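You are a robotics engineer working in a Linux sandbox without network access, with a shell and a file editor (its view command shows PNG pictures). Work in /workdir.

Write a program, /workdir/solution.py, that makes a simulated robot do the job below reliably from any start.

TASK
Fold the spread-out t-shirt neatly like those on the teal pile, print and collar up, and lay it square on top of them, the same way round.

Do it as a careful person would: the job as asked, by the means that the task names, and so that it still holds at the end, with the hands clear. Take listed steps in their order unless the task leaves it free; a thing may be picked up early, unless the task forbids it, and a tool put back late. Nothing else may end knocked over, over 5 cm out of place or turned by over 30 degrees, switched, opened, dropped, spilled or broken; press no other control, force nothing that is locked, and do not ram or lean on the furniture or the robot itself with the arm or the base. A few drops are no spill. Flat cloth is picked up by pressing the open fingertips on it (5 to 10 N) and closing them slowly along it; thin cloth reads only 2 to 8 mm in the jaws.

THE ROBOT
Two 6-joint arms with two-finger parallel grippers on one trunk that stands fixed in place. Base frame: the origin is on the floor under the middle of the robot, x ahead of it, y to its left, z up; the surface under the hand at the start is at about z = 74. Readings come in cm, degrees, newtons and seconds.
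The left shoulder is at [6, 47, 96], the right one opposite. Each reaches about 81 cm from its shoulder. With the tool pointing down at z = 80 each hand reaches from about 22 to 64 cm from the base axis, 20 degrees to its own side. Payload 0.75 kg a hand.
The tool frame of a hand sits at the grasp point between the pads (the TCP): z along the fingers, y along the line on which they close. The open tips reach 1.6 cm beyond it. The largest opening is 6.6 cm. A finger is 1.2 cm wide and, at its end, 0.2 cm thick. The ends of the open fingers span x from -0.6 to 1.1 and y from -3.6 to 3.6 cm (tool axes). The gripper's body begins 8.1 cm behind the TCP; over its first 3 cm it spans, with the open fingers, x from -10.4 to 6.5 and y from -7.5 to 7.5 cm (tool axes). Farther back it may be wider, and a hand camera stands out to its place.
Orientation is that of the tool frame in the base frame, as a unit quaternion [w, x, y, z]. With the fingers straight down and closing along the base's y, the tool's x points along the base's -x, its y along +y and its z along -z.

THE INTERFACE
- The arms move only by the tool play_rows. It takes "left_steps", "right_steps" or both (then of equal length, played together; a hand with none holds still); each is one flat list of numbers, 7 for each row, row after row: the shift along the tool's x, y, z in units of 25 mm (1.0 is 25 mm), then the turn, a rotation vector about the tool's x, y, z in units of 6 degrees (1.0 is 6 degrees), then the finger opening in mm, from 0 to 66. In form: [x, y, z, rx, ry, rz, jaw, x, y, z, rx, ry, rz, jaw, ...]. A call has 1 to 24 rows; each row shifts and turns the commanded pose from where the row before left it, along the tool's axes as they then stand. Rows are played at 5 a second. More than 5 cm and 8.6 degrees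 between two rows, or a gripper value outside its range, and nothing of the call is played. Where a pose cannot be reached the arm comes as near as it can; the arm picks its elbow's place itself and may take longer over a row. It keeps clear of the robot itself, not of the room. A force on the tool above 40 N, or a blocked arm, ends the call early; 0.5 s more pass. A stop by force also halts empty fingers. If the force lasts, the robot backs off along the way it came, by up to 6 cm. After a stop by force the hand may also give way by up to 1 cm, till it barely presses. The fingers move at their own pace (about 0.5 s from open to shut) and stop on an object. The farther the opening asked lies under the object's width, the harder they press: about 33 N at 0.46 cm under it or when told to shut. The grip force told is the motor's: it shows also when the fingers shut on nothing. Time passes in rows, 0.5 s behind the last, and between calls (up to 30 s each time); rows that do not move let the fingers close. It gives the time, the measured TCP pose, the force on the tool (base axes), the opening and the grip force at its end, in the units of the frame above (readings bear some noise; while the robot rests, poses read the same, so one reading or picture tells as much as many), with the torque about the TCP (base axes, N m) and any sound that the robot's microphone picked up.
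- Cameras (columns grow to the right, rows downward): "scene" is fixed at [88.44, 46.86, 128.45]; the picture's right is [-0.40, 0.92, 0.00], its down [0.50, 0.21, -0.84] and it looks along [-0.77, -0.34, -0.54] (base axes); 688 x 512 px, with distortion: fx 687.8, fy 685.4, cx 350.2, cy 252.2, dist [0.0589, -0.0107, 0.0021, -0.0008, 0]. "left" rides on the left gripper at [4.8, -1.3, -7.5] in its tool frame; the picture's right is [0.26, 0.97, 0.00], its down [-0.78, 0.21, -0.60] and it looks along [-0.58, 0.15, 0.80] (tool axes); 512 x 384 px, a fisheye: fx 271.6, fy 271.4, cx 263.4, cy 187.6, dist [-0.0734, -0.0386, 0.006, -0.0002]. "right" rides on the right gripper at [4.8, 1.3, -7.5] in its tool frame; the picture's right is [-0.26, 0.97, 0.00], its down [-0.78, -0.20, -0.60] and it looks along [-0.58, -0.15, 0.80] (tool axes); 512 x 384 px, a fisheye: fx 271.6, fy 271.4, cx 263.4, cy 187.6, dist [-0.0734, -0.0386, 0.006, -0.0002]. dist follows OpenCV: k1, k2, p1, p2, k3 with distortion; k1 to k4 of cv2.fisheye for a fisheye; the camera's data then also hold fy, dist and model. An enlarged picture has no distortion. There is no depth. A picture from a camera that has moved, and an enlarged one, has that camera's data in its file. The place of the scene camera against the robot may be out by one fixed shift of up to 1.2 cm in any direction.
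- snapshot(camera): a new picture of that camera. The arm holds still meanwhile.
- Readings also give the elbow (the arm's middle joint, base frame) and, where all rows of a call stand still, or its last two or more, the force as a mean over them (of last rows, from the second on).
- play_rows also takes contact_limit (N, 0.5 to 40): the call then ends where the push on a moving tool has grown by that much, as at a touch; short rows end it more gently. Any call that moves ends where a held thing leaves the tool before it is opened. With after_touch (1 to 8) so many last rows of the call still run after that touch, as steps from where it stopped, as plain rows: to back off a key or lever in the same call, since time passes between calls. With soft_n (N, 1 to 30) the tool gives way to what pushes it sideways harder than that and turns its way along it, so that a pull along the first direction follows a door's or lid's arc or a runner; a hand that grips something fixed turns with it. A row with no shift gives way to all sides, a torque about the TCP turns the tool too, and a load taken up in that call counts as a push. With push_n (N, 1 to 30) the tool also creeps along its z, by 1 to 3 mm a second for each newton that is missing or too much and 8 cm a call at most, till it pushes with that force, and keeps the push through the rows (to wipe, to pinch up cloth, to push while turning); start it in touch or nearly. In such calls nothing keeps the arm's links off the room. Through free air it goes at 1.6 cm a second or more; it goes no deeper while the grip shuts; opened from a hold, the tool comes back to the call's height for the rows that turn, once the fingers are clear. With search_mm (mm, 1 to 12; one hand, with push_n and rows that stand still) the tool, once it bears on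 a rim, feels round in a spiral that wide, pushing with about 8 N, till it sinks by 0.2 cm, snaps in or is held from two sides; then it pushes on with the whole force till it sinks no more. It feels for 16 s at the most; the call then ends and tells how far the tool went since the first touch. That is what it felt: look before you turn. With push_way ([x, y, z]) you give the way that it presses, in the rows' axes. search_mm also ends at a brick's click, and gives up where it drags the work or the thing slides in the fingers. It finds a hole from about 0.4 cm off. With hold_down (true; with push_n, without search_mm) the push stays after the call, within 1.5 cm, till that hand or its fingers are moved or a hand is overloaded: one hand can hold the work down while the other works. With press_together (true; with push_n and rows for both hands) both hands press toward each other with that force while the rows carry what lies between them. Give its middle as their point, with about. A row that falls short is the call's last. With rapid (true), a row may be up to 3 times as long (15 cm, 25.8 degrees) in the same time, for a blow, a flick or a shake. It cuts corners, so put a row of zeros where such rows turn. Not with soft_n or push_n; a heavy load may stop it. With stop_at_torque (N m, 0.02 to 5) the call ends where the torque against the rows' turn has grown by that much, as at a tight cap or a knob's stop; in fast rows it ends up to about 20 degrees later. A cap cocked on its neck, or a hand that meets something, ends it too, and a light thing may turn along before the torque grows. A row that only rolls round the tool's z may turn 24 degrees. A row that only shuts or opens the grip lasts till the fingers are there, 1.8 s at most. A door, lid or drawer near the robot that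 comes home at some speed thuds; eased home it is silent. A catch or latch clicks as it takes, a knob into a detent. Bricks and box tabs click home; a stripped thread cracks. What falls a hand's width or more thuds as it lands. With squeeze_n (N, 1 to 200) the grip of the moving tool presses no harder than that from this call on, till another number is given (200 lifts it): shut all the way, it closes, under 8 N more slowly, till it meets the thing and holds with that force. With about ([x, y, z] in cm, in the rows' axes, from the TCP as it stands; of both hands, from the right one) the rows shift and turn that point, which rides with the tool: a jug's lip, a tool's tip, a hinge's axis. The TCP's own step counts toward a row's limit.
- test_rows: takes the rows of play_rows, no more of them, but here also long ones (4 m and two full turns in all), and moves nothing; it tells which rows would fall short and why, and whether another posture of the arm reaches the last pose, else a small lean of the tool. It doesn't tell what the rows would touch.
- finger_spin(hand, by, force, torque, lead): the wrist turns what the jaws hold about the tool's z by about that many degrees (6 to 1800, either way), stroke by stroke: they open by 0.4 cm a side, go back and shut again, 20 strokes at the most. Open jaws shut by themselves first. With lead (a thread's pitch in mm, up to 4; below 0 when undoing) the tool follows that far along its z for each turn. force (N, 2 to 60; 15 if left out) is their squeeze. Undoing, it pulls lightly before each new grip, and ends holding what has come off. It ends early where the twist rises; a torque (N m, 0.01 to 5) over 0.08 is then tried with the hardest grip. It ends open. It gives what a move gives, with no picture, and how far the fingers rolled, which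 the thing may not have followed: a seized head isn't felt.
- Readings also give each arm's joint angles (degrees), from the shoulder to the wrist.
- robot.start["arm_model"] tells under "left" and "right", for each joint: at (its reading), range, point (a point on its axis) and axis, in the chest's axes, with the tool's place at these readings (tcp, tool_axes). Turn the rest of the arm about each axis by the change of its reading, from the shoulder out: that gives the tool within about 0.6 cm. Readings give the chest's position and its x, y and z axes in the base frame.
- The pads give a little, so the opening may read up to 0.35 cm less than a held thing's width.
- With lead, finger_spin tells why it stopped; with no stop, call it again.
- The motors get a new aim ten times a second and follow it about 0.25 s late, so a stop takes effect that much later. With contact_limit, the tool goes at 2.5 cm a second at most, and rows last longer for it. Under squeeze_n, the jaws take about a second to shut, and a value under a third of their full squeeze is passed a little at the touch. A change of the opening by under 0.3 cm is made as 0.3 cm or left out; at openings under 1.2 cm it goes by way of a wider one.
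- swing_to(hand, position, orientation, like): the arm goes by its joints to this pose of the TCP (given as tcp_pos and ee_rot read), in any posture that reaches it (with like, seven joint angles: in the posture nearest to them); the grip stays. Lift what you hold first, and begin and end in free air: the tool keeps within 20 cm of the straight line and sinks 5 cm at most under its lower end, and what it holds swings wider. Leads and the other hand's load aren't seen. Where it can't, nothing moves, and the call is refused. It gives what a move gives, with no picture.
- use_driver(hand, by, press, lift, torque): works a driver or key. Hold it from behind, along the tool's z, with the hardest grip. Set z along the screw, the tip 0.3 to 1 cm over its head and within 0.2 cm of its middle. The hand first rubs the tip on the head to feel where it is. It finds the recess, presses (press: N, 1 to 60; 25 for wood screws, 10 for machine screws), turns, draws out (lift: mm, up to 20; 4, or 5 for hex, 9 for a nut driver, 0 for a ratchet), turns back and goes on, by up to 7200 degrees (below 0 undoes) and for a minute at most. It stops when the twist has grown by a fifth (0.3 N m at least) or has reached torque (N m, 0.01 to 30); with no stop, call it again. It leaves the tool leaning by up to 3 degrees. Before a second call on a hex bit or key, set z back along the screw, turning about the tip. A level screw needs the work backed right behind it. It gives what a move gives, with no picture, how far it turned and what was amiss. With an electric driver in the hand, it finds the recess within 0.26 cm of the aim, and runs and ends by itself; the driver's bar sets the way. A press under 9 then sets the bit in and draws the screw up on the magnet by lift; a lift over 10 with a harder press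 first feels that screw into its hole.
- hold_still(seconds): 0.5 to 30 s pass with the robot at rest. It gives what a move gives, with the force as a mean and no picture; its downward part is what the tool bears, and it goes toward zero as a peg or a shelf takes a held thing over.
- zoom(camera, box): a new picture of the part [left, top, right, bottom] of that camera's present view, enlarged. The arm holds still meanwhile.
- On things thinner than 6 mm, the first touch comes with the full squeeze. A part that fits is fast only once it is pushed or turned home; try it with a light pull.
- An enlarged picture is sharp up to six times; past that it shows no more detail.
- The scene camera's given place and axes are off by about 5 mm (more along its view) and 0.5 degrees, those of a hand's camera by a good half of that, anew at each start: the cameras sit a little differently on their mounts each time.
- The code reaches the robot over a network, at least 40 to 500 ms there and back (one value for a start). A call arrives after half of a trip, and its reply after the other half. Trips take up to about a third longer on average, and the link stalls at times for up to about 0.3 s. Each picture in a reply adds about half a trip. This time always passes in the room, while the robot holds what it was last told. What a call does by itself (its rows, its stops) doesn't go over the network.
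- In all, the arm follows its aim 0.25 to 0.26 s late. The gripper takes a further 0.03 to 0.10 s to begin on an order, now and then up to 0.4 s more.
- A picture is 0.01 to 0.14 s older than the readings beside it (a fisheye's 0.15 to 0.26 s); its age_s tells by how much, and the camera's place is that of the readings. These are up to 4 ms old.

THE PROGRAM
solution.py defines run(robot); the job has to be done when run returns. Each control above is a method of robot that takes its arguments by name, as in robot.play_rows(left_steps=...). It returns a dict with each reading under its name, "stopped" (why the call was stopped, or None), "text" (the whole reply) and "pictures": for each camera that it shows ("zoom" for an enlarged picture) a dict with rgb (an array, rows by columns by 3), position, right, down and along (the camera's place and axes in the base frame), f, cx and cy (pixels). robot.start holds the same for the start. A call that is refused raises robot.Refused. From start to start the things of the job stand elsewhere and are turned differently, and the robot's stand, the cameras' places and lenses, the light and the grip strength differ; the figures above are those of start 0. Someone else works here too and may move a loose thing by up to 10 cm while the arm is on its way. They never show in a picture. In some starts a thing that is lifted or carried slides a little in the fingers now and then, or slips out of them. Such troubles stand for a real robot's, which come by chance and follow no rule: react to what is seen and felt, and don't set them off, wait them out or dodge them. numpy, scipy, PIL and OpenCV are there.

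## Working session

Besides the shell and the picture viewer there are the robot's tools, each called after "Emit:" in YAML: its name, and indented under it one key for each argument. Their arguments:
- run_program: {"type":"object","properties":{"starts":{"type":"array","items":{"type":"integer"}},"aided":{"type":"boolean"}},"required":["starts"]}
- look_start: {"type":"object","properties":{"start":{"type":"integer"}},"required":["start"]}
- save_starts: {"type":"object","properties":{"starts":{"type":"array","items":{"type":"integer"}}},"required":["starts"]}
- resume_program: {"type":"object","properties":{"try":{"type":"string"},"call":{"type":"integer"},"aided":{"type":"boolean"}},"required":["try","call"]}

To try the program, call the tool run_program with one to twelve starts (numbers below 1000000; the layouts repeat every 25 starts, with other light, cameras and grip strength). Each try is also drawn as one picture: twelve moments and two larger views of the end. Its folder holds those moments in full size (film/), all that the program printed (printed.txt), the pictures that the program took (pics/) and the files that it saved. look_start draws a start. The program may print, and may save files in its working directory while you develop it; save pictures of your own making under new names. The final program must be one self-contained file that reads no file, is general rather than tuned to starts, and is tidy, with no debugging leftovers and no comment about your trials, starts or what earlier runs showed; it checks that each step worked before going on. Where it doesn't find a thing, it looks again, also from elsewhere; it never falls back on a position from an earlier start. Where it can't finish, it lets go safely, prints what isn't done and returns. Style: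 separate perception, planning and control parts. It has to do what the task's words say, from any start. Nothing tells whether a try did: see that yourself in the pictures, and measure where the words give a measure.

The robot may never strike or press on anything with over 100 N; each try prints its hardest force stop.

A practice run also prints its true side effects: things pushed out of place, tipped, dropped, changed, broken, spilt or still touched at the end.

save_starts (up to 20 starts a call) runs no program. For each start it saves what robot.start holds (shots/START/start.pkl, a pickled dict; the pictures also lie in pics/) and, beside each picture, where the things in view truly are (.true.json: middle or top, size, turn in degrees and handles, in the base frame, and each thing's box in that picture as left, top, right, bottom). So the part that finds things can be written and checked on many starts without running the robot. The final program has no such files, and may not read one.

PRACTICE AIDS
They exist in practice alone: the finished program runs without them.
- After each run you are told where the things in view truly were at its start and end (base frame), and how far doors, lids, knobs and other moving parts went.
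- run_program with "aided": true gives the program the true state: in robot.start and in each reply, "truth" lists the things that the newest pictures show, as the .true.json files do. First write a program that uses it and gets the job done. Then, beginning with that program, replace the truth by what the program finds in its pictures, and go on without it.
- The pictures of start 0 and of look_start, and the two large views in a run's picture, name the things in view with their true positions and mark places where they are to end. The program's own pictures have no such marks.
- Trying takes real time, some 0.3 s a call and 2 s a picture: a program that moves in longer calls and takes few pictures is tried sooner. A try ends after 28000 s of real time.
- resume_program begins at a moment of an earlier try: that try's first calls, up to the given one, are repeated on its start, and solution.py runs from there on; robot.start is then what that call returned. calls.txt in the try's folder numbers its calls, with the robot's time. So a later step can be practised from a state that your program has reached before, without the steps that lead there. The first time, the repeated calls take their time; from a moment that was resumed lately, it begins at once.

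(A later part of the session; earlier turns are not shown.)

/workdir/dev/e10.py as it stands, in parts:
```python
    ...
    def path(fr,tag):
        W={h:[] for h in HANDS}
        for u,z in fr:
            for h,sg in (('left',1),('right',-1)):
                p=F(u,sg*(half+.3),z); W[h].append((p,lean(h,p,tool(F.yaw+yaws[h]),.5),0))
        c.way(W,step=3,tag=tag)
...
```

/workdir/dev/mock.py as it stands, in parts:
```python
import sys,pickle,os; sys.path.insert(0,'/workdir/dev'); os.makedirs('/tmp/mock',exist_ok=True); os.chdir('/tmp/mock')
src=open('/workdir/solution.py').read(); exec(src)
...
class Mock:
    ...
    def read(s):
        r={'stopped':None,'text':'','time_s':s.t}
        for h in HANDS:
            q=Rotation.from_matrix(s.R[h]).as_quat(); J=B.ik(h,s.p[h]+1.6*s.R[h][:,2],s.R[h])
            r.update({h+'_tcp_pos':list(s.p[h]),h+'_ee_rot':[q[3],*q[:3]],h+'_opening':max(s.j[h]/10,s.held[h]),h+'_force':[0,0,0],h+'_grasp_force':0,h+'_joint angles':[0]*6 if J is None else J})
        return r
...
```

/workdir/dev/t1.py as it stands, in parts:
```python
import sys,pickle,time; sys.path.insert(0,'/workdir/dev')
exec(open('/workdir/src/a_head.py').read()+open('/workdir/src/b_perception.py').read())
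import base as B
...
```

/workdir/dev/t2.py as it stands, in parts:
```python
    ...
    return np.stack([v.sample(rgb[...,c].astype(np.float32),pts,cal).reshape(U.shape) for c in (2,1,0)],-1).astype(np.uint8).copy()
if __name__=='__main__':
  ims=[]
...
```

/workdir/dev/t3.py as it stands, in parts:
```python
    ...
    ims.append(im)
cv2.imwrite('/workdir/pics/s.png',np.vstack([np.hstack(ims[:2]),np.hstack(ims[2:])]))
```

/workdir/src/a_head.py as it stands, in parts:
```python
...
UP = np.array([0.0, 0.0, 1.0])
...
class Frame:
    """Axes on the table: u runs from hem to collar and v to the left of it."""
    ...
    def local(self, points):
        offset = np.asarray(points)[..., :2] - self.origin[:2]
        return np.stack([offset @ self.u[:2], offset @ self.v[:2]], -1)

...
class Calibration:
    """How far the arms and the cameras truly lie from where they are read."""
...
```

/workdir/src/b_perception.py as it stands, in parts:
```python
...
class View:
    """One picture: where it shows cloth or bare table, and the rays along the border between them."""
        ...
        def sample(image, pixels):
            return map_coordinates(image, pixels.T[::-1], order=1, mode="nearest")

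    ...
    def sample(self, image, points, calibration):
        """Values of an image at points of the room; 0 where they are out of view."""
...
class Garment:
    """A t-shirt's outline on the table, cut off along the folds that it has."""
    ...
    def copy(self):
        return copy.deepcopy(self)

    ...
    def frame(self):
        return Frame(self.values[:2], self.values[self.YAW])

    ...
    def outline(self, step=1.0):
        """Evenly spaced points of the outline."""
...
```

Emit:
run_program:
  starts: [0,1,2,3,4,5]
  aided: true

```text
start 0: the program ran to its end; ended at 301 s after 217 calls; force stops 5, the hardest at 57 N; side effects: none; picture: runs/016_start0/film.png
truly, at the start (base frame, cm): spread teal t-shirt middle [47.7, 17.6, 74.2], its own corners (two of the hem, then the upper outer ends) [[27.3, -2.3, 74.2], [22.4, 30.6, 74.2], [55.3, 44.2, 74.3], [62.8, -5.7, 74.3]], the middle of its top edge [67.8, 20.6, 74.2], 100% lying open; folded teal t-shirt middle [38.1, -22.5, 77.1], turned -89.0 degrees; folded teal t-shirt middle [38.0, -23.3, 75.0], turned -91.0 degrees
truly, at the end (base frame, cm): spread teal t-shirt middle [45.0, -3.8, 75.2], its own corners (two of the hem, then the upper outer ends) [[57.4, 3.1, 75.3], [58.9, -4.6, 75.3], [46.6, 0.5, 76.5], [26.1, -2.7, 74.3]], the middle of its top edge [48.9, -11.1, 76.4], 36% lying open; folded teal t-shirt middle [41.8, -21.3, 77.1], turned -110.0 degrees; folded teal t-shirt middle [40.0, -23.3, 75.0], turned -104.0 degrees
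Stopped: the folded shirt could not be taken up. Not done: lay it on the pile.

start 1: the program ran to its end; ended at 196 s after 136 calls; force stops 0; side effects: none; picture: runs/016_start1/film.png
truly, at the start (base frame, cm): spread teal t-shirt middle [44.8, 14.3, 74.2], its own corners (two of the hem, then the upper outer ends) [[22.1, -2.9, 74.2], [21.2, 30.4, 74.2], [55.6, 39.8, 74.3], [57.0, -10.6, 74.3]], the middle of its top edge [65.1, 14.8, 74.2], 100% lying open; folded teal t-shirt middle [33.1, -27.5, 77.1], turned -89.0 degrees; folded teal t-shirt middle [33.0, -28.3, 75.0], turned -91.0 degrees
truly, at the end (base frame, cm): spread teal t-shirt middle [31.2, -29.0, 79.5], its own corners (two of the hem, then the upper outer ends) [[43.9, -20.8, 79.2], [44.3, -36.6, 79.2], [42.2, -29.2, 79.0], [25.7, -19.2, 80.9]], the middle of its top edge [35.7, -34.7, 81.0], 31% lying open; folded teal t-shirt middle [33.1, -27.5, 77.1], turned -89.0 degrees; folded teal t-shirt middle [33.0, -28.3, 75.0], turned -91.0 degrees
The shirt is folded and lies on the pile.

start 2: the program ran to its end; ended at 232 s after 193 calls; force stops 0; side effects: none; picture: runs/016_start2/film.png
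truly, at the start (base frame, cm): spread teal t-shirt middle [49.1, 15.5, 74.2], its own corners (two of the hem, then the upper outer ends) [[29.5, -5.2, 74.2], [23.2, 27.5, 74.2], [55.7, 42.4, 74.3], [65.1, -7.1, 74.3]], the middle of its top edge [69.0, 19.3, 74.2], 100% lying open; folded teal t-shirt middle [33.1, -27.5, 77.1], turned -89.0 degrees; folded teal t-shirt middle [33.0, -28.3, 75.0], turned -91.0 degrees
truly, at the end (base frame, cm): spread teal t-shirt middle [48.5, 1.8, 75.3], its own corners (two of the hem, then the upper outer ends) [[54.5, 3.1, 75.2], [55.5, -1.2, 74.9], [49.4, 6.5, 76.1], [53.9, 8.0, 75.1]], the middle of its top edge [60.5, 2.8, 74.9], 29% lying open; folded teal t-shirt middle [33.1, -27.5, 77.1], turned -89.0 degrees; folded teal t-shirt middle [33.0, -28.3, 75.0], turned -91.0 degrees
Stopped: the folded shirt could not be taken up. Not done: lay it on the pile.

start 3: the program ran to its end; ended at 254 s after 197 calls; force stops 0; side effects: none; picture: runs/016_start3/film.png
truly, at the start (base frame, cm): spread teal t-shirt middle [41.2, 14.2, 74.2], its own corners (two of the hem, then the upper outer ends) [[17.9, -2.3, 74.2], [18.2, 31.0, 74.2], [52.9, 39.3, 74.3], [52.5, -11.1, 74.3]], the middle of its top edge [61.5, 14.1, 74.2], 100% lying open; folded teal t-shirt middle [33.1, -27.5, 77.1], turned -89.0 degrees; folded teal t-shirt middle [33.0, -28.3, 75.0], turned -91.0 degrees
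truly, at the end (base frame, cm): spread teal t-shirt middle [53.6, 1.7, 75.3], its own corners (two of the hem, then the upper outer ends) [[60.1, 4.7, 75.0], [58.5, -0.5, 75.4], [58.5, 6.1, 76.1], [58.6, 0.1, 75.2]], the middle of its top edge [66.5, 0.9, 74.2], 30% lying open; folded teal t-shirt middle [33.1, -27.5, 77.1], turned -89.0 degrees; folded teal t-shirt middle [33.0, -28.3, 75.0], turned -91.0 degrees
Stopped: the folded shirt could not be taken up. Not done: lay it on the pile.

start 4: the program ran to its end; ended at 240 s after 196 calls; force stops 0; side effects: none; picture: runs/016_start4/film.png
truly, at the start (base frame, cm): spread teal t-shirt middle [49.2, 20.3, 74.2], its own corners (two of the hem, then the upper outer ends) [[29.4, -0.2, 74.2], [23.5, 32.6, 74.2], [56.0, 47.2, 74.3], [65.0, -2.5, 74.3]], the middle of its top edge [69.2, 23.9, 74.2], 100% lying open; folded teal t-shirt middle [38.1, -22.5, 77.1], turned -89.0 degrees; folded teal t-shirt middle [38.0, -23.3, 75.0], turned -91.0 degrees
truly, at the end (base frame, cm): spread teal t-shirt middle [49.1, 2.8, 75.4], its own corners (two of the hem, then the upper outer ends) [[54.9, 5.6, 74.9], [54.9, 0.7, 74.9], [51.0, 7.9, 75.6], [57.1, 3.0, 74.2]], the middle of its top edge [55.0, -1.8, 77.5], 27% lying open; folded teal t-shirt middle [38.1, -22.5, 77.1], turned -89.0 degrees; folded teal t-shirt middle [38.0, -23.3, 75.0], turned -91.0 degrees
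Stopped: the folded shirt could not be taken up. Not done: lay it on the pile.

start 5: the program ran to its end; ended at 206 s after 136 calls; force stops 0; side effects: none; picture: runs/016_start5/film.png
truly, at the start (base frame, cm): spread teal t-shirt middle [44.2, 15.2, 74.2], its own corners (two of the hem, then the upper outer ends) [[20.1, 0.0, 74.2], [22.1, 33.2, 74.2], [57.2, 39.6, 74.3], [54.1, -10.7, 74.3]], the middle of its top edge [64.5, 13.9, 74.2], 100% lying open; folded teal t-shirt middle [33.1, -27.5, 77.1], turned -89.0 degrees; folded teal t-shirt middle [33.0, -28.3, 75.0], turned -91.0 degrees
truly, at the end (base frame, cm): spread teal t-shirt middle [31.1, -27.1, 79.4], its own corners (two of the hem, then the upper outer ends) [[38.5, -25.0, 79.1], [38.1, -34.6, 79.1], [38.7, -26.8, 79.2], [37.6, -28.2, 79.2]], the middle of its top edge [42.3, -24.6, 78.3], 30% lying open; folded teal t-shirt middle [33.1, -27.5, 77.1], turned -89.0 degrees; folded teal t-shirt middle [33.0, -28.3, 75.0], turned -91.0 degrees
The shirt is folded and lies on the pile.
```

```bash
cd /workdir; for s in 1 2 3; do echo == $s; grep -E "STATE|TRUE|agree|hem|offset|>>|target" runs/016_start$s/log.txt | cut -c1-190 | head -38; done
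```

```text
== 1
STATE survey shots=9 pose=[21.8 13.7  1.1] size=0.998 h=0.3 folds=[ 99.  99.  99.  99. -99. -99.] sup=1.00/1.00 miss=-0.4..0.5 pile=[ 32.8 -28.6] 2.1
   TRUE [[0.0, -16.6], [-0.2, 16.7], [34.3, 25.4], [34.8, -25.0], [43.4, 0.3]] top 74.8
   target 18.5 22.5 top 77.6 {'left': [-0.4, -0.7, -0.1, 0.6, 0.4, -0.6, 0.4, -0.1, -0.1, 0.0, 0.1, -0.3, 0.0, -0.4, 0.1, 0.0], 'right': [0.4, -0.4, 0.2, 0.4, -3.8, 3.2, 1.0, 0.0, 0.1, -0.2,
   offset [0.2 0.2]
   offset [-0.  -0.1]
   agreement 0.93 bare 1
STATE observe shots=18 pose=[39.3 -4.  60.5] size=0.998 h=0.3 folds=[ 99.  99.  99.  99. -99. -99.] sup=1.00/1.00 miss=-0.8..0.5 pile=[ 32.8 -28.5] 1.7
   TRUE [[0.2, -16.5], [0.1, 16.5], [34.4, 25.6], [34.8, -24.7], [43.3, 0.7]] top 74.7
   offset [-0.1  0.2]
   offset [0.3 0. ]
   agreement 0.94 bare 7
STATE observe shots=27 pose=[37.8 -3.7 60.6] size=0.998 h=1.2 folds=[  8.3   8.1  99.   99.  -99.  -99. ] sup=1.00/1.00 miss=-1.5..0.7 pile=[ 32.8 -28.5] 1.6
   TRUE [[0.2, -16.8], [1.2, 2.8], [33.3, -7.0], [35.0, -24.9], [43.3, 0.5]] top 76.6
   offset [0.5 0.1]
   offset [-0. -0.]
   agreement 0.94 bare 0
STATE observe shots=36 pose=[31.6 -6.1 85.2] size=0.998 h=1.2 folds=[  8.5   7.9  99.   99.  -99.  -99. ] sup=1.00/1.00 miss=-1.5..0.4 pile=[ 32.8 -28.5] 1.6
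   TRUE [[0.2, -17.0], [1.4, 2.8], [33.4, -7.2], [34.9, -25.0], [43.4, 0.3]] top 76.4
   offset [0.2 0.1]
   offset [ 0.1 -0. ]
   agreement 0.90 bare 17
STATE observe shots=45 pose=[33.8 -6.5 83.5] size=0.998 h=1.2 folds=[  9.8   9.2   9.2   7.5 -99.  -99. ] sup=1.00/1.00 miss=-1.9..0.3 pile=[ 32.8 -28.5] 1.5
   TRUE [[0.3, -3.8], [1.4, 3.9], [33.1, -6.0], [32.7, 6.6], [43.3, 1.2]] top 76.6
   agreement 0.94 bare 0
STATE observe shots=54 pose=[ 70.3   0.1 180.4] size=0.998 h=1.2 folds=[  9.7   7.6  10.    8.9 -99.  -99. ] sup=1.00/1.00 miss=-1.1..0.6 pile=[ 32.8 -28.5] 1.6
   TRUE [[0.6, -4.8], [1.5, 3.2], [33.6, -7.7], [33.3, 5.0], [43.7, -0.2]] top 76.4
   agreement 0.86 bare 0
   hem predicted 32.3 {'left': array([28.7,  7.9, 95.5]), 'right': array([28.6, -7.2, 95.4])}
   hem used 32.3 TRUE [[30.6, 3.0], [31.6, -4.9]]
STATE observe shots=66 pose=[ 15.2 -15.5 379.8] size=0.998 h=2.3 folds=[ 8.7  9.9  8.5 10.2 21.8 25.7] sup=1.00/1.00 miss=-1.3..2.8 pile=[ 32.8 -28.5] 1.8
   TRUE [[44.9, 3.9], [42.4, -3.2], [31.1, -0.3], [27.6, 8.3], [37.5, -6.6]] top 80.9
   agreement 0.72 bare 0
STATE final shots=78 pose=[ 15.2 -15.5 379.8] size=0.998 h=2.3 folds=[ 8.7  9.9  8.5 10.2 21.8 25.7] sup=0.00/0.55 miss=0.0..0.0 pile=[ 32.8 -28.5] 1.8
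   TRUE [[25.2, -14.7], [20.2, -29.7], [20.8, -22.1], [8.6, -7.1], [12.8, -25.0]] top 83.8
STATE end shots=78 pose=[ 15.2 -15.5 379.8] size=0.998 h=2.3 folds=[ 8.7  9.9  8.5 10.2 21.8 25.7] sup=0.00/0.55 miss=0.0..0.0 pile=[ 32.8 -28.5] 1.8
   TRUE [[25.2, -14.7], [20.2, -29.7], [20.8, -22.1], [8.6, -7.1], [12.8, -25.0]] top 83.8
== 2
STATE survey shots=9 pose=[27.1 11.  10.9] size=1.000 h=0.3 folds=[ 99.  99.  99.  99. -99. -99.] sup=1.00/1.00 miss=-0.6..0.6 pile=[ 33.8 -28.8] 2.5
   TRUE [[-0.7, -16.4], [-0.7, 16.9], [34.0, 25.4], [33.9, -25.0], [42.7, 0.2]] top 74.8
   target 18.4 22.6 top 77.6 {'left': [0.0, -1.1, -0.3, 0.3, -0.3, -0.9, -2.6, -0.2, 0.0, -0.1, -0.1, -0.0, -0.0, -0.1, 0.1, 0.1], 'right': [-0.9, -0.8, 0.2, 0.6, -0.5, -0.0, -0.6, 0.1, 0.1,
   offset [0.1 0.2]
   offset [ 0.  -0.1]
   agreement 0.87 bare 2
STATE observe shots=18 pose=[39.6 -3.7 61.4] size=1.000 h=0.3 folds=[ 99.  99.  99.  99. -99. -99.] sup=1.00/1.00 miss=-0.9..0.5 pile=[ 33.8 -28.8] 2.3
   TRUE [[-0.2, -15.9], [-0.2, 17.3], [34.3, 26.1], [34.4, -24.2], [43.1, 1.0]] top 74.7
   offset [-0.1  0.2]
   offset [ 0.3 -0.1]
   agreement 0.93 bare 7
STATE observe shots=27 pose=[38.4 -3.5 62.1] size=1.000 h=1.2 folds=[  8.8   8.   99.   99.  -99.  -99. ] sup=1.00/1.00 miss=-1.5..0.5 pile=[ 33.8 -28.8] 2.2
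   TRUE [[-0.2, -16.0], [0.2, 3.1], [33.2, -6.7], [34.5, -24.6], [43.0, 0.9]] top 75.9
   offset [0.3 0.1]
   offset [-0.  0.]
   agreement 0.94 bare 2
STATE observe shots=36 pose=[31.7 -5.8 85.4] size=1.000 h=1.2 folds=[  9.2   7.9  99.   99.  -99.  -99. ] sup=1.00/1.00 miss=-1.3..0.5 pile=[ 33.8 -28.8] 2.3
   TRUE [[0.2, -16.1], [0.5, 3.8], [33.6, -6.6], [34.7, -24.6], [43.6, 0.6]] top 75.9
   offset [0.1 0.2]
   offset [ 0. -0.]
   agreement 0.95 bare 43
STATE observe shots=45 pose=[32.3 -6.5 82.9] size=1.000 h=1.2 folds=[  9.4   8.3   9.2   8.4 -99.  -99. ] sup=1.00/1.00 miss=-1.5..0.5 pile=[ 33.8 -28.8] 2.2
   TRUE [[1.0, -1.6], [0.5, 4.0], [33.5, -6.3], [33.3, 6.5], [43.4, 0.8]] top 76.2
   agreement 0.93 bare 0
STATE observe shots=54 pose=[ 70.5   2.7 182.7] size=1.000 h=1.2 folds=[  9.7   7.7   9.3   8.8 -99.  -99. ] sup=0.94/1.00 miss=-2.0..0.6 pile=[ 33.7 -28.8] 2.2
   TRUE [[2.6, -2.0], [2.3, 4.0], [34.8, -7.6], [34.7, 5.3], [44.5, -0.3]] top 76.2
   agreement 0.92 bare 0
   hem predicted 32.1 {'left': array([28.6,  8.7, 95.8]), 'right': array([29. , -6.3, 95.6])}
   hem used 32.1 TRUE [[29.6, 1.8], [30.4, -4.3]]
STATE observe shots=66 pose=[17.2 -4.7  9.9] size=1.000 h=2.0 folds=[10.2  8.1  8.4 10.1 22.7 21.8] sup=0.97/1.00 miss=-8.3..1.0 pile=[ 33.8 -28.8] 2.2
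   TRUE [[38.1, 1.2], [38.3, -3.2], [33.6, 5.5], [38.3, 6.2], [43.9, -0.1]] top 77.8
   agreement 0.53 bare 14
STATE observe shots=75 pose=[17.2 -4.7  9.9] size=1.000 h=2.1 folds=[10.2  8.   8.4 10.1 22.7 21.8] sup=0.99/1.00 miss=-7.6..1.0 pile=[ 33.8 -28.8] 2.2
   TRUE [[38.0, 1.2], [38.3, -3.2], [33.6, 5.5], [38.3, 6.2], [43.9, -0.1]] top 77.8
   agreement 0.53 bare 15
STATE observe shots=84 pose=[17.2 -4.6  9.7] size=1.000 h=2.1 folds=[10.1  8.   8.5 10.  22.6 21.8] sup=0.99/1.00 miss=-8.4..1.0 pile=[ 33.8 -28.8] 2.1
   TRUE [[38.0, 1.3], [38.3, -3.1], [33.6, 5.5], [38.3, 6.2], [43.9, -0.0]] top 77.8
   agreement 0.52 bare 14
== 3
STATE survey shots=9 pose=[18.7 14.1 -0.4] size=0.996 h=0.3 folds=[ 99.  99.  99.  99. -99. -99.] sup=0.99/1.00 miss=-0.6..0.6 pile=[ 33.7 -28.6] 2.4
   TRUE [[-0.7, -16.4], [-0.6, 16.9], [34.1, 25.4], [34.0, -25.0], [42.8, 0.3]] top 74.9
   target 18.4 22.4 top 77.6 {'left': [-1.5, -0.9, 0.0, -0.3, 3.8, -0.7, 2.7, -0.1, -0.1, 0.0, 0.1, 0.1, 0.0, 0.1, -0.1, -0.0], 'right': [-0.3, -0.8, 0.3, 0.2, -1.6, 1.1, -1.5, 0.1, 0.0, -0.
   offset [0.1 0.2]
   offset [ 0.  -0.1]
   agreement 0.83 bare 0
STATE observe shots=18 pose=[39.3 -4.2 61.5] size=0.996 h=0.3 folds=[ 99.  99.  99.  99. -99. -99.] sup=1.00/1.00 miss=-1.0..0.5 pile=[ 33.7 -28.5] 2.0
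   TRUE [[-0.2, -16.0], [0.2, 17.0], [34.3, 25.9], [34.1, -24.1], [42.8, 1.1]] top 74.8
   offset [-0.2  0.1]
   offset [0.3 0. ]
   agreement 0.88 bare 8
STATE observe shots=27 pose=[37.  -4.  61.1] size=0.996 h=1.2 folds=[  7.3   8.8  99.   99.  -99.  -99. ] sup=1.00/1.00 miss=-1.4..0.5 pile=[ 33.7 -28.5] 2.0
   TRUE [[-0.1, -16.2], [1.1, 2.4], [35.4, -5.4], [34.3, -24.6], [43.0, 0.7]] top 76.7
   offset [0.3 0.1]
   offset [-0.  -0.1]
   agreement 0.87 bare 0
STATE observe shots=36 pose=[31.5 -6.  85.6] size=0.996 h=1.2 folds=[  7.6   8.4  99.   99.  -99.  -99. ] sup=1.00/1.00 miss=-1.3..0.4 pile=[ 33.6 -28.5] 2.1
   TRUE [[0.2, -16.3], [1.4, 2.1], [35.8, -5.6], [34.4, -24.7], [43.7, 0.4]] top 76.9
   offset [0.1 0. ]
   offset [ 0.1 -0. ]
   agreement 0.88 bare 43
STATE observe shots=45 pose=[34.2 -6.8 84.5] size=0.996 h=1.2 folds=[  9.3  10.    8.6   6.9 -99.  -99. ] sup=1.00/1.00 miss=-1.8..0.4 pile=[ 33.6 -28.5] 2.0
   TRUE [[0.2, -3.0], [1.5, 3.8], [35.6, -4.2], [33.6, 7.6], [43.4, 1.7]] top 76.9
   agreement 0.88 bare 0
STATE observe shots=54 pose=[ 69.9  -0.8 177.7] size=0.996 h=1.2 folds=[  7.6   8.7  10.3   8.2 -99.  -99. ] sup=1.00/1.00 miss=-1.2..0.7 pile=[ 33.7 -28.5] 2.1
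   TRUE [[1.0, -5.4], [2.4, 1.3], [36.7, -6.1], [34.2, 5.4], [44.1, -0.2]] top 76.9
   agreement 0.84 bare 0
   hem predicted 32.0 {'left': array([28.5,  8.3, 95.6]), 'right': array([28.2, -6.5, 95.5])}
   hem used 32.0 TRUE [[31.3, 4.2], [29.6, -2.2]]
STATE observe shots=66 pose=[ 21.9   2.4 357.8] size=0.996 h=2.6 folds=[ 9.2  8.6  8.9  8.5 21.8 21.9] sup=1.00/1.00 miss=-1.4..1.1 pile=[ 33.7 -28.5] 2.1
   TRUE [[38.0, 3.8], [36.7, -1.5], [36.4, 5.1], [36.7, -0.9], [44.6, 0.2]] top 78.0
   agreement 0.43 bare 32
STATE observe shots=75 pose=[ 22.    2.4 357.7] size=0.996 h=2.7 folds=[ 9.2  8.5  8.8  8.4 21.8 21.9] sup=1.00/1.00 miss=-7.7..1.5 pile=[ 33.7 -28.5] 2.1
   TRUE [[38.0, 3.8], [36.6, -1.4], [36.4, 5.2], [36.7, -0.8], [44.6, 0.3]] top 78.0
   agreement 0.45 bare 35
STATE observe shots=84 pose=[ 22.    2.5 357.6] size=0.996 h=2.7 folds=[ 9.1  8.6  8.9  8.5 21.8 21.9] sup=1.00/1.00 miss=-7.8..1.3 pile=[ 33.6 -28.5] 2.1
   TRUE [[38.0, 3.8], [36.6, -1.5], [36.4, 5.1], [36.7, -0.9], [44.6, 0.3]] top 78.0
   agreement 0.44 bare 34
```

```bash
cd /workdir; cat > dev/rv.py <<'E'
"""rv.py run starts state-indices [res] [cols]: top-down mosaics of the recorded states"""
import sys,pickle,glob
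exec(open('/workdir/src/a_head.py').read()+open('/workdir/src/b_perception.py').read())
def load(run,s): return pickle.load(open(glob.glob(f'/workdir/runs/{run}*_start{s}/rec.pkl')[0],'rb'))
def view(shot):
    n,cam,p,pose,truth=shot; p=dict(p); p['rgb']=cv2.imdecode(p['rgb'],1); v=View(cam,p,pose); v.rgb=p['rgb']; return v
def garment(vals): g=Garment(); g.values=vals.copy(); return g
def calib(c): k=Calibration(); k.values=c; return k
def mosaic(views,cal,F,ur,vr,z,res):
    us=np.arange(ur[1],ur[0],-res); vs=np.arange(vr[1],vr[0],-res); U,V=np.meshgrid(us,vs,indexing='ij')
    pts=F.origin+U.reshape(-1,1)*F.u+V.reshape(-1,1)*F.v+z*UP; acc=0; ws=1e-12
    for v in views:
        im=np.stack([v.sample(v.rgb[...,c].astype(np.float32),pts,cal) for c in (2,1,0)],-1)
        ok=v.sample(cv2.erode((v.labels!=0).astype(np.float32),np.ones((5,5))),pts,cal)>.99
        d=pts-v.position; r=np.linalg.norm(d,axis=1); w=ok*(v.lens[0,0]/r*(d[:,2]/r)**2)**10
        gain=190/np.percentile(v.rgb[...,1],85); acc=acc+im*w[:,None]*gain; ws=ws+w
    return np.clip(acc/ws[:,None]*1.15,0,255).reshape(*U.shape,3).astype(np.uint8)
if __name__=='__main__':
    res=float(sys.argv[4]) if len(sys.argv)>4 else .2; ims=[]; idx=[int(i) for i in sys.argv[3].split(',')]; R=float(sys.argv[6]) if len(sys.argv)>6 else 28
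    for s in sys.argv[2].split(','):
        st,rec=load(sys.argv[1],s)
        for i in idx:
            try: tag,n,gv,pv,c,T=rec['states'][i]
            except IndexError: ims.append(ims[0]*0); continue
            g=garment(pv if tag in('final','end') and 'shirt' in T and T['shirt']['centre'][2]>77 else gv); F=Frame(g.middle,g.frame.yaw)
            im=mosaic([view(x) for x in rec['shots'][n-6:n]],calib(c),F,(-R,R),(-R,R),g.top-.3+(1.5 if g.top>77 else 0),res)
            for q in F.local(g.outline(1.5)): cv2.circle(im,(int((R-q[1])/res),int((R-q[0])/res)),1,(0,0,255),-1)
            cv2.putText(im,f'{s}:{i} {tag}',(3,14),0,.5,(255,0,0),1); ims.append(im)
    cols=int(sys.argv[5]) if len(sys.argv)>5 else len(idx)
    while len(ims)%cols: ims.append(ims[0]*0)
    cv2.imwrite('/workdir/pics/s.png',np.vstack([np.hstack(ims[i:i+cols]) for i in range(0,len(ims),cols)]))
E
python3 dev/rv.py 016 0,1,2,3,4,5 1,2,3,4,5,7 .22
```

```text
(no output)
```

View /workdir/pics/s.png

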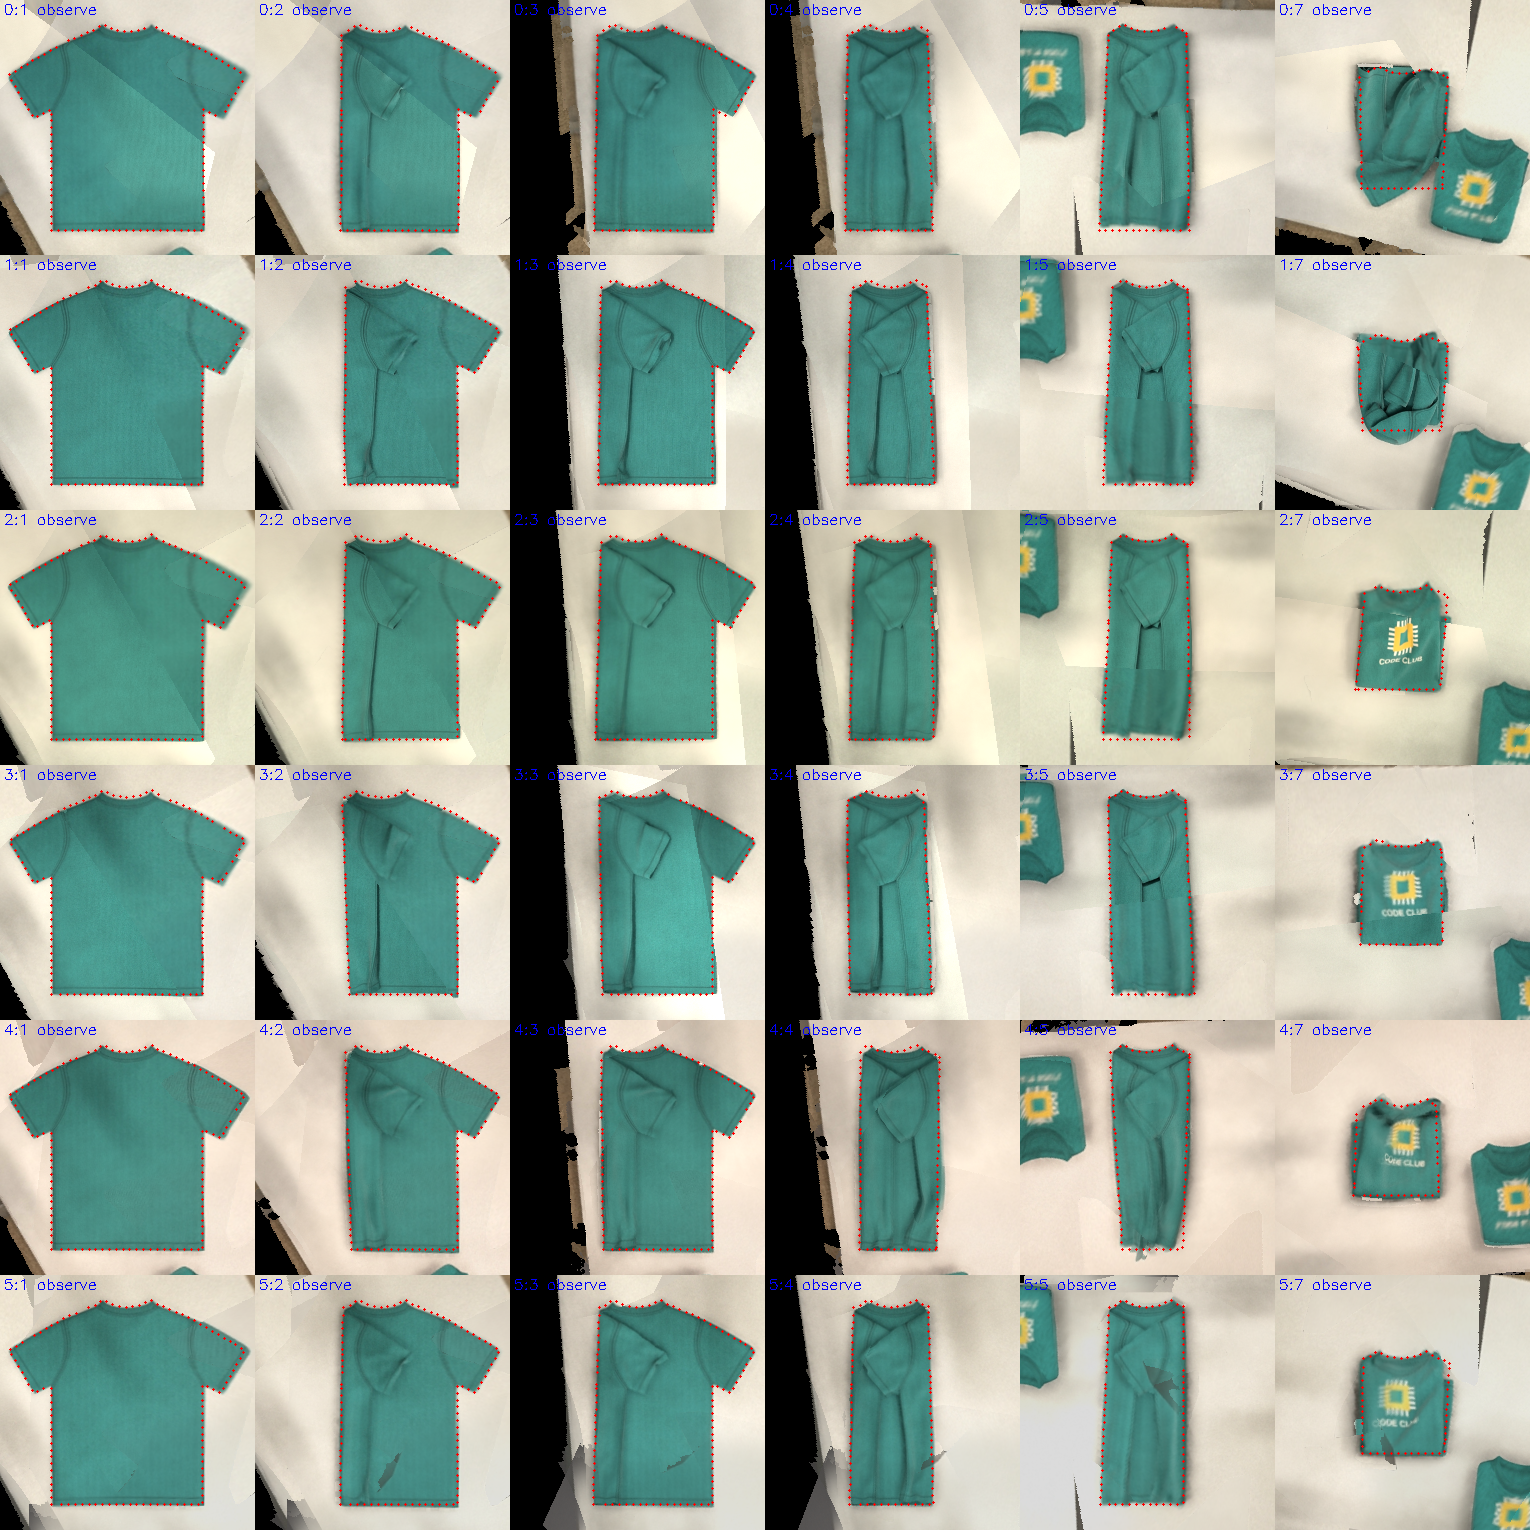

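```bash
cd /workdir; for s in 0 1 4; do echo == $s; awk '/shots=54/{f=1} f{print} /shots=66/{exit}' runs/016_start$s/log.txt | cut -c1-175 | sed 's/<fold_across//; s/<run//' | awk 'NR>8' | head -27; done
```

```text
== 0
   agreement 0.73 bare 0
[99 t=140.2 real=1375] press<pinch<grasp rows=3 
    l p=[26.6  6.9 75.3] dp=[-0.3 -0.5  0.3] tilt=13 F=[ 1. -1.  1.] op=3.99 g=0.1 q=[57, 33, 0, 103, 18, 37, 117]
    r p=[27.9 -6.7 75.4] dp=[ 0.6 -0.2  0.3] tilt=9 F=[0. 1. 2.] op=3.88 g=0.0 q=[58, 35, 0, 99, 10, 40, 115]
[100 t=143.7 real=1461] press<pinch<grasp rows=14 
    l p=[27.3  7.1 75.1] dp=[-0.7 -0.8  0.6] tilt=13 F=[-3.  2.  8.] op=0.14 g=0.4 q=[56, 34, 0, 102, 18, 37, 115]
    r p=[27.9 -6.4 75. ] dp=[ 0.5 -0.3  0.6] tilt=9 F=[-0. -2.  7.] op=0.21 g=31.4 q=[58, 35, 0, 99, 10, 39, 114]
[101 t=146.0 real=1525] fold_across rows=7 
    l p=[27.9  8.3 95.6] dp=[ 0.4  0.5 -1.8] tilt=13 F=[ 1. -2. -1.] op=0.0 g=25.8 q=[55, 15, 0, 87, 13, 73, 123]
    r p=[28.1 -6.8 95.5] dp=[ 0.2 -0.2 -2. ] tilt=7 F=[ 0.  0. -3.] op=0.21 g=30.9 q=[58, 19, 0, 82, 7, 75, 121]
   hem predicted 32.4 {'left': array([27.9,  8.3, 95.6]), 'right': array([28.1, -6.8, 95.5])}
   hem used 32.4 TRUE [[31.6, 1.9], [32.9, -5.7]]
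[105 t=150.4 real=1590] fold_across rows=14 
    l p=[55.5  8.7 77.2] dp=[-0.2  0.3 -1.2] tilt=17 F=[-6.  4.  0.] op=0.0 g=25.7 q=[32, 66, 0, 33, 15, 73, 99]
    r p=[55.6 -5.8 77.5] dp=[-0.4  0.2 -0.9] tilt=15 F=[-6. -4.  2.] op=0.21 g=31.9 q=[37, 68, 0, 29, 9, 70, 98]
[106 t=152.5 real=1606] fold_across rows=6 
    l p=[60.4  8.6 75.9] dp=[-0.2  0.4 -2.3] tilt=24 F=[ 2. -1.  0.] op=2.48 g=0.1 q=[30, 68, 0, 33, 17, 60, 94]
    r p=[60.5 -5.8 76.2] dp=[-0.6  0.2 -2. ] tilt=26 F=[6. 4. 1.] op=2.52 g=0.2 q=[34, 68, 0, 35, 13, 53, 90]
[107 t=158.0 real=1621] travel<look_from<observe rows=24 
    l p=[ 45.7  32.9 104.6] dp=[ 0.7 -0.  -1.3] tilt=5 F=[ 6. -3.  1.] op=6.61 g=0.0 q=[18, 14, 0, 71, 4, 96, -62]
    r p=[ 40.6 -21.7 104.8] dp=[ 0.6  0.3 -1.2] tilt=3 F=[3. 2. 0.] op=6.4 g=0.1 q=[37, 16, 0, 68, -2, 98, -45]
[111 t=162.2 real=1627] travel<look_from<observe rows=13 
    l p=[ 28.8  22.1 108.9] dp=[ 0.8  0.1 -1. ] tilt=5 F=[ 2. -3.  2.] op=6.61 g=0.1 q=[46, -1, 0, 84, 4, 99, 45]
    r p=[ 30.4 -13.8 108.5] dp=[ 0.3  0.2 -1.4] tilt=4 F=[1. 2. 0.] op=6.4 g=0.0 q=[55, 14, 0, 63, -2, 105, 31]
STATE observe shots=66 pose=[ 15.7 -11.6  14.6] size=1.003 h=1.5 folds=[ 9.   9.4  8.8 10.1 14.6 22.3] sup=0.82/0.92 miss=-1.3..1.5 pile=[ 38.5 -23.2] 2.2
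== 1
   agreement 0.86 bare 0
[99 t=138.7 real=1494] press<pinch<grasp rows=3 
    l p=[27.7  6.9 75.2] dp=[-0.1 -0.4  0.1] tilt=11 F=[2. 0. 1.] op=4.18 g=0.0 q=[56, 34, 0, 100, 14, 40, 116]
    r p=[28.2 -6.7 75.2] dp=[ 0.6 -0.3  0.2] tilt=14 F=[1. 0. 2.] op=3.9 g=0.0 q=[56, 34, 0, 99, 16, 36, 117]
[100 t=142.2 real=1572] press<pinch<grasp rows=14 
    l p=[28.2  6.9 74.7] dp=[-0.5 -0.7  0. ] tilt=12 F=[-2.  4. 10.] op=0.14 g=1.0 q=[56, 35, 0, 100, 15, 38, 115]
    r p=[28.3 -6.3 74.7] dp=[ 0.4 -0.1  0.2] tilt=15 F=[-3. -4.  8.] op=0.35 g=21.4 q=[57, 35, 0, 99, 16, 35, 117]
[101 t=144.5 real=1592] fold_across rows=8 
    l p=[28.7  7.9 95.5] dp=[ 0.3  0.4 -2. ] tilt=10 F=[-0. -1. -2.] op=0.1 g=0.0 q=[55, 17, 0, 85, 9, 74, 124]
    r p=[28.6 -7.2 95.4] dp=[ 0.3 -0.4 -2. ] tilt=14 F=[ 1.  0. -3.] op=0.34 g=21.4 q=[56, 17, 0, 83, 12, 71, 123]
   hem predicted 32.3 {'left': array([28.7,  7.9, 95.5]), 'right': array([28.6, -7.2, 95.4])}
   hem used 32.3 TRUE [[30.6, 3.0], [31.6, -4.9]]
[105 t=148.7 real=1627] fold_across rows=13 
    l p=[55.4  8.  77.3] dp=[-0.2  0.5 -1.2] tilt=14 F=[-7.  4.  1.] op=0.1 g=0.0 q=[34, 67, 0, 30, 11, 74, 101]
    r p=[55.3 -6.9 78. ] dp=[-0.2 -0.1 -0.4] tilt=20 F=[-9. -6.  2.] op=0.33 g=21.1 q=[34, 65, 0, 32, 15, 68, 101]
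[106 t=150.7 real=1650] fold_across rows=6 
    l p=[60.6  7.4 77.4] dp=[ 0.   0.5 -1. ] tilt=24 F=[-3.  1.  1.] op=2.5 g=0.1 q=[31, 67, 0, 33, 14, 58, 95]
    r p=[60.6 -6.7 78. ] dp=[0.2 0.1 0.3] tilt=30 F=[-6. -3.  2.] op=2.53 g=0.2 q=[32, 66, 0, 34, 18, 53, 94]
[107 t=156.2 real=1666] travel<look_from<observe rows=24 
    l p=[ 45.6  32.8 104.7] dp=[ 0.6 -0.2 -1.3] tilt=3 F=[ 5. -2.  1.] op=6.6 g=0.1 q=[19, 14, 0, 70, 0, 97, -59]
    r p=[ 40.6 -21.8 104.6] dp=[ 0.6  0.2 -1.3] tilt=4 F=[4. 3. 1.] op=6.43 g=0.0 q=[35, 15, 0, 69, 3, 93, -44]
[111 t=160.5 real=1672] travel<look_from<observe rows=13 
    l p=[ 28.6  21.7 109. ] dp=[ 0.6 -0.3 -1. ] tilt=2 F=[ 3. -3.  1.] op=6.6 g=0.2 q=[47, -1, 0, 83, 0, 100, 48]
    r p=[ 30.4 -13.9 108.4] dp=[ 0.4  0.1 -1.5] tilt=4 F=[ 1.  2. -1.] op=6.43 g=0.0 q=[53, 13, 0, 64, 3, 101, 32]
STATE observe shots=66 pose=[ 15.2 -15.5 379.8] size=0.998 h=2.3 folds=[ 8.7  9.9  8.5 10.2 21.8 25.7] sup=1.00/1.00 miss=-1.3..2.8 pile=[ 32.8 -28.5] 1.8
== 4
   agreement 0.83 bare 2
[99 t=124.6 real=1513] press<pinch<grasp rows=3 
    l p=[27.9  8.9 75.2] dp=[-0.2 -0.3  0.1] tilt=12 F=[0. 1. 2.] op=4.03 g=0.1 q=[54, 32, 0, 104, 17, 37, 108]
    r p=[28.1 -4.7 75.2] dp=[ 0.5 -0.2  0.1] tilt=11 F=[-1.  0.  4.] op=3.89 g=0.1 q=[59, 37, 0, 95, 12, 40, 121]
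[100 t=128.0 real=1578] press<pinch<grasp rows=14 
    l p=[28.6  8.7 74.7] dp=[-0.5 -0.8  0. ] tilt=13 F=[-2.  2.  9.] op=0.0 g=25.8 q=[53, 33, 0, 103, 18, 36, 107]
    r p=[28.3 -4.6 75.1] dp=[ 0.4 -0.2  0.5] tilt=11 F=[-2. -2.  6.] op=0.65 g=6.7 q=[59, 37, 0, 95, 12, 39, 121]
[101 t=129.2 real=1592] let_go<grasp rows=3 
    l p=[28.4  9.5 78.9] dp=[-0.2  0.7 -1.7] tilt=12 F=[ 0.  0. -2.] op=4.0 g=0.1 q=[53, 28, 0, 102, 15, 45, 110]
[102 t=130.1 real=1602] press<pinch<grasp rows=2 
    l p=[29.4  9.6 74.9] dp=[ 0.5  0.4 -0.2] tilt=12 F=[-0. -0.  3.] op=4.0 g=0.0 q=[52, 33, 0, 103, 16, 38, 107]
[103 t=133.5 real=1638] press<pinch<grasp rows=14 
    l p=[29.6  9.1 74.7] dp=[ 0.4  0.3 -0.1] tilt=12 F=[-3.  3.  8.] op=0.54 g=4.7 q=[52, 34, 0, 101, 16, 39, 108]
[104 t=135.7 real=1664] fold_across rows=8 
    l p=[28.8 10.  96. ] dp=[ 0.1  0.5 -1.5] tilt=12 F=[ 1. -1. -2.] op=0.29 g=33.3 q=[53, 13, 0, 89, 11, 73, 116]
    r p=[28.6 -5.1 95.3] dp=[ 0.4 -0.3 -2.2] tilt=10 F=[ 0.  1. -2.] op=0.58 g=3.2 q=[58, 21, 0, 79, 9, 74, 127]
   hem predicted 32.0 {'left': array([28.8, 10. , 96. ]), 'right': array([28.6, -5.1, 95.3])}
   hem used 32.0 TRUE [[29.5, 4.1], [29.7, -0.5]]
[108 t=139.8 real=1695] fold_across rows=13 
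    l p=[55.7  8.3 77.9] dp=[-0.4 -0.2 -0.6] tilt=16 F=[-6.  4.  1.] op=0.29 g=33.1 q=[33, 65, 0, 33, 13, 72, 95]
    r p=[55.4 -5.9 77.7] dp=[-0.2 -0.  -0.8] tilt=17 F=[3. 2. 3.] op=0.36 g=32.9 q=[36, 66, 0, 32, 12, 68, 103]
[109 t=141.7 real=1711] fold_across rows=6 
    l p=[60.6  8.9 75.1] dp=[-0.6  0.4 -2.8] tilt=25 F=[ 7. -4. -3.] op=2.48 g=0.0 q=[30, 67, 0, 36, 16, 56, 87]
    r p=[60.  -6.8 75.8] dp=[-0.4 -0.8 -2.2] tilt=26 F=[ 6.  4. -2.] op=2.48 g=0.0 q=[33, 67, 0, 37, 15, 53, 96]
[110 t=147.1 real=1725] travel<look_from<observe rows=24 
    l p=[ 45.6  32.8 104.7] dp=[ 0.6 -0.2 -1.3] tilt=2 F=[ 6. -2.  1.] op=6.59 g=0.1 q=[18, 13, 0, 71, 2, 95, -63]
    r p=[ 40.5 -21.8 104.7] dp=[ 0.5  0.2 -1.3] tilt=2 F=[4. 2. 1.] op=6.59 g=0.0 q=[36, 15, 0, 69, 1, 96, -43]
```

```bash
cd /workdir; cat > dev/sv.py <<'E'
"""sv.py run starts shot-indices width cols"""
import sys; sys.path.insert(0,'/workdir/dev')
from rv import *
w=int(sys.argv[4]); cols=int(sys.argv[5]); ims=[]
for s in sys.argv[2].split(','):
    st,rec=load(sys.argv[1],s)
    for i in sys.argv[3].split(','):
        x=rec['shots'][int(i)]; im=cv2.resize(cv2.imdecode(x[2]['rgb'],1)[:,:,::-1],(w,w*3//4),interpolation=cv2.INTER_AREA); cv2.putText(im,f'{s}:{i} {x[1]}',(4,16),0,.5,(0,255,255),2); ims.append(im)
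while len(ims)%cols: ims.append(ims[0]*0)
cv2.imwrite('/workdir/pics/s.png',np.vstack([np.hstack(ims[i:i+cols]) for i in range(0,len(ims),cols)]))
E
python3 dev/sv.py 016 0,1,4,2 54,57,58,59,63 320 5
```

```text
(no output)
```

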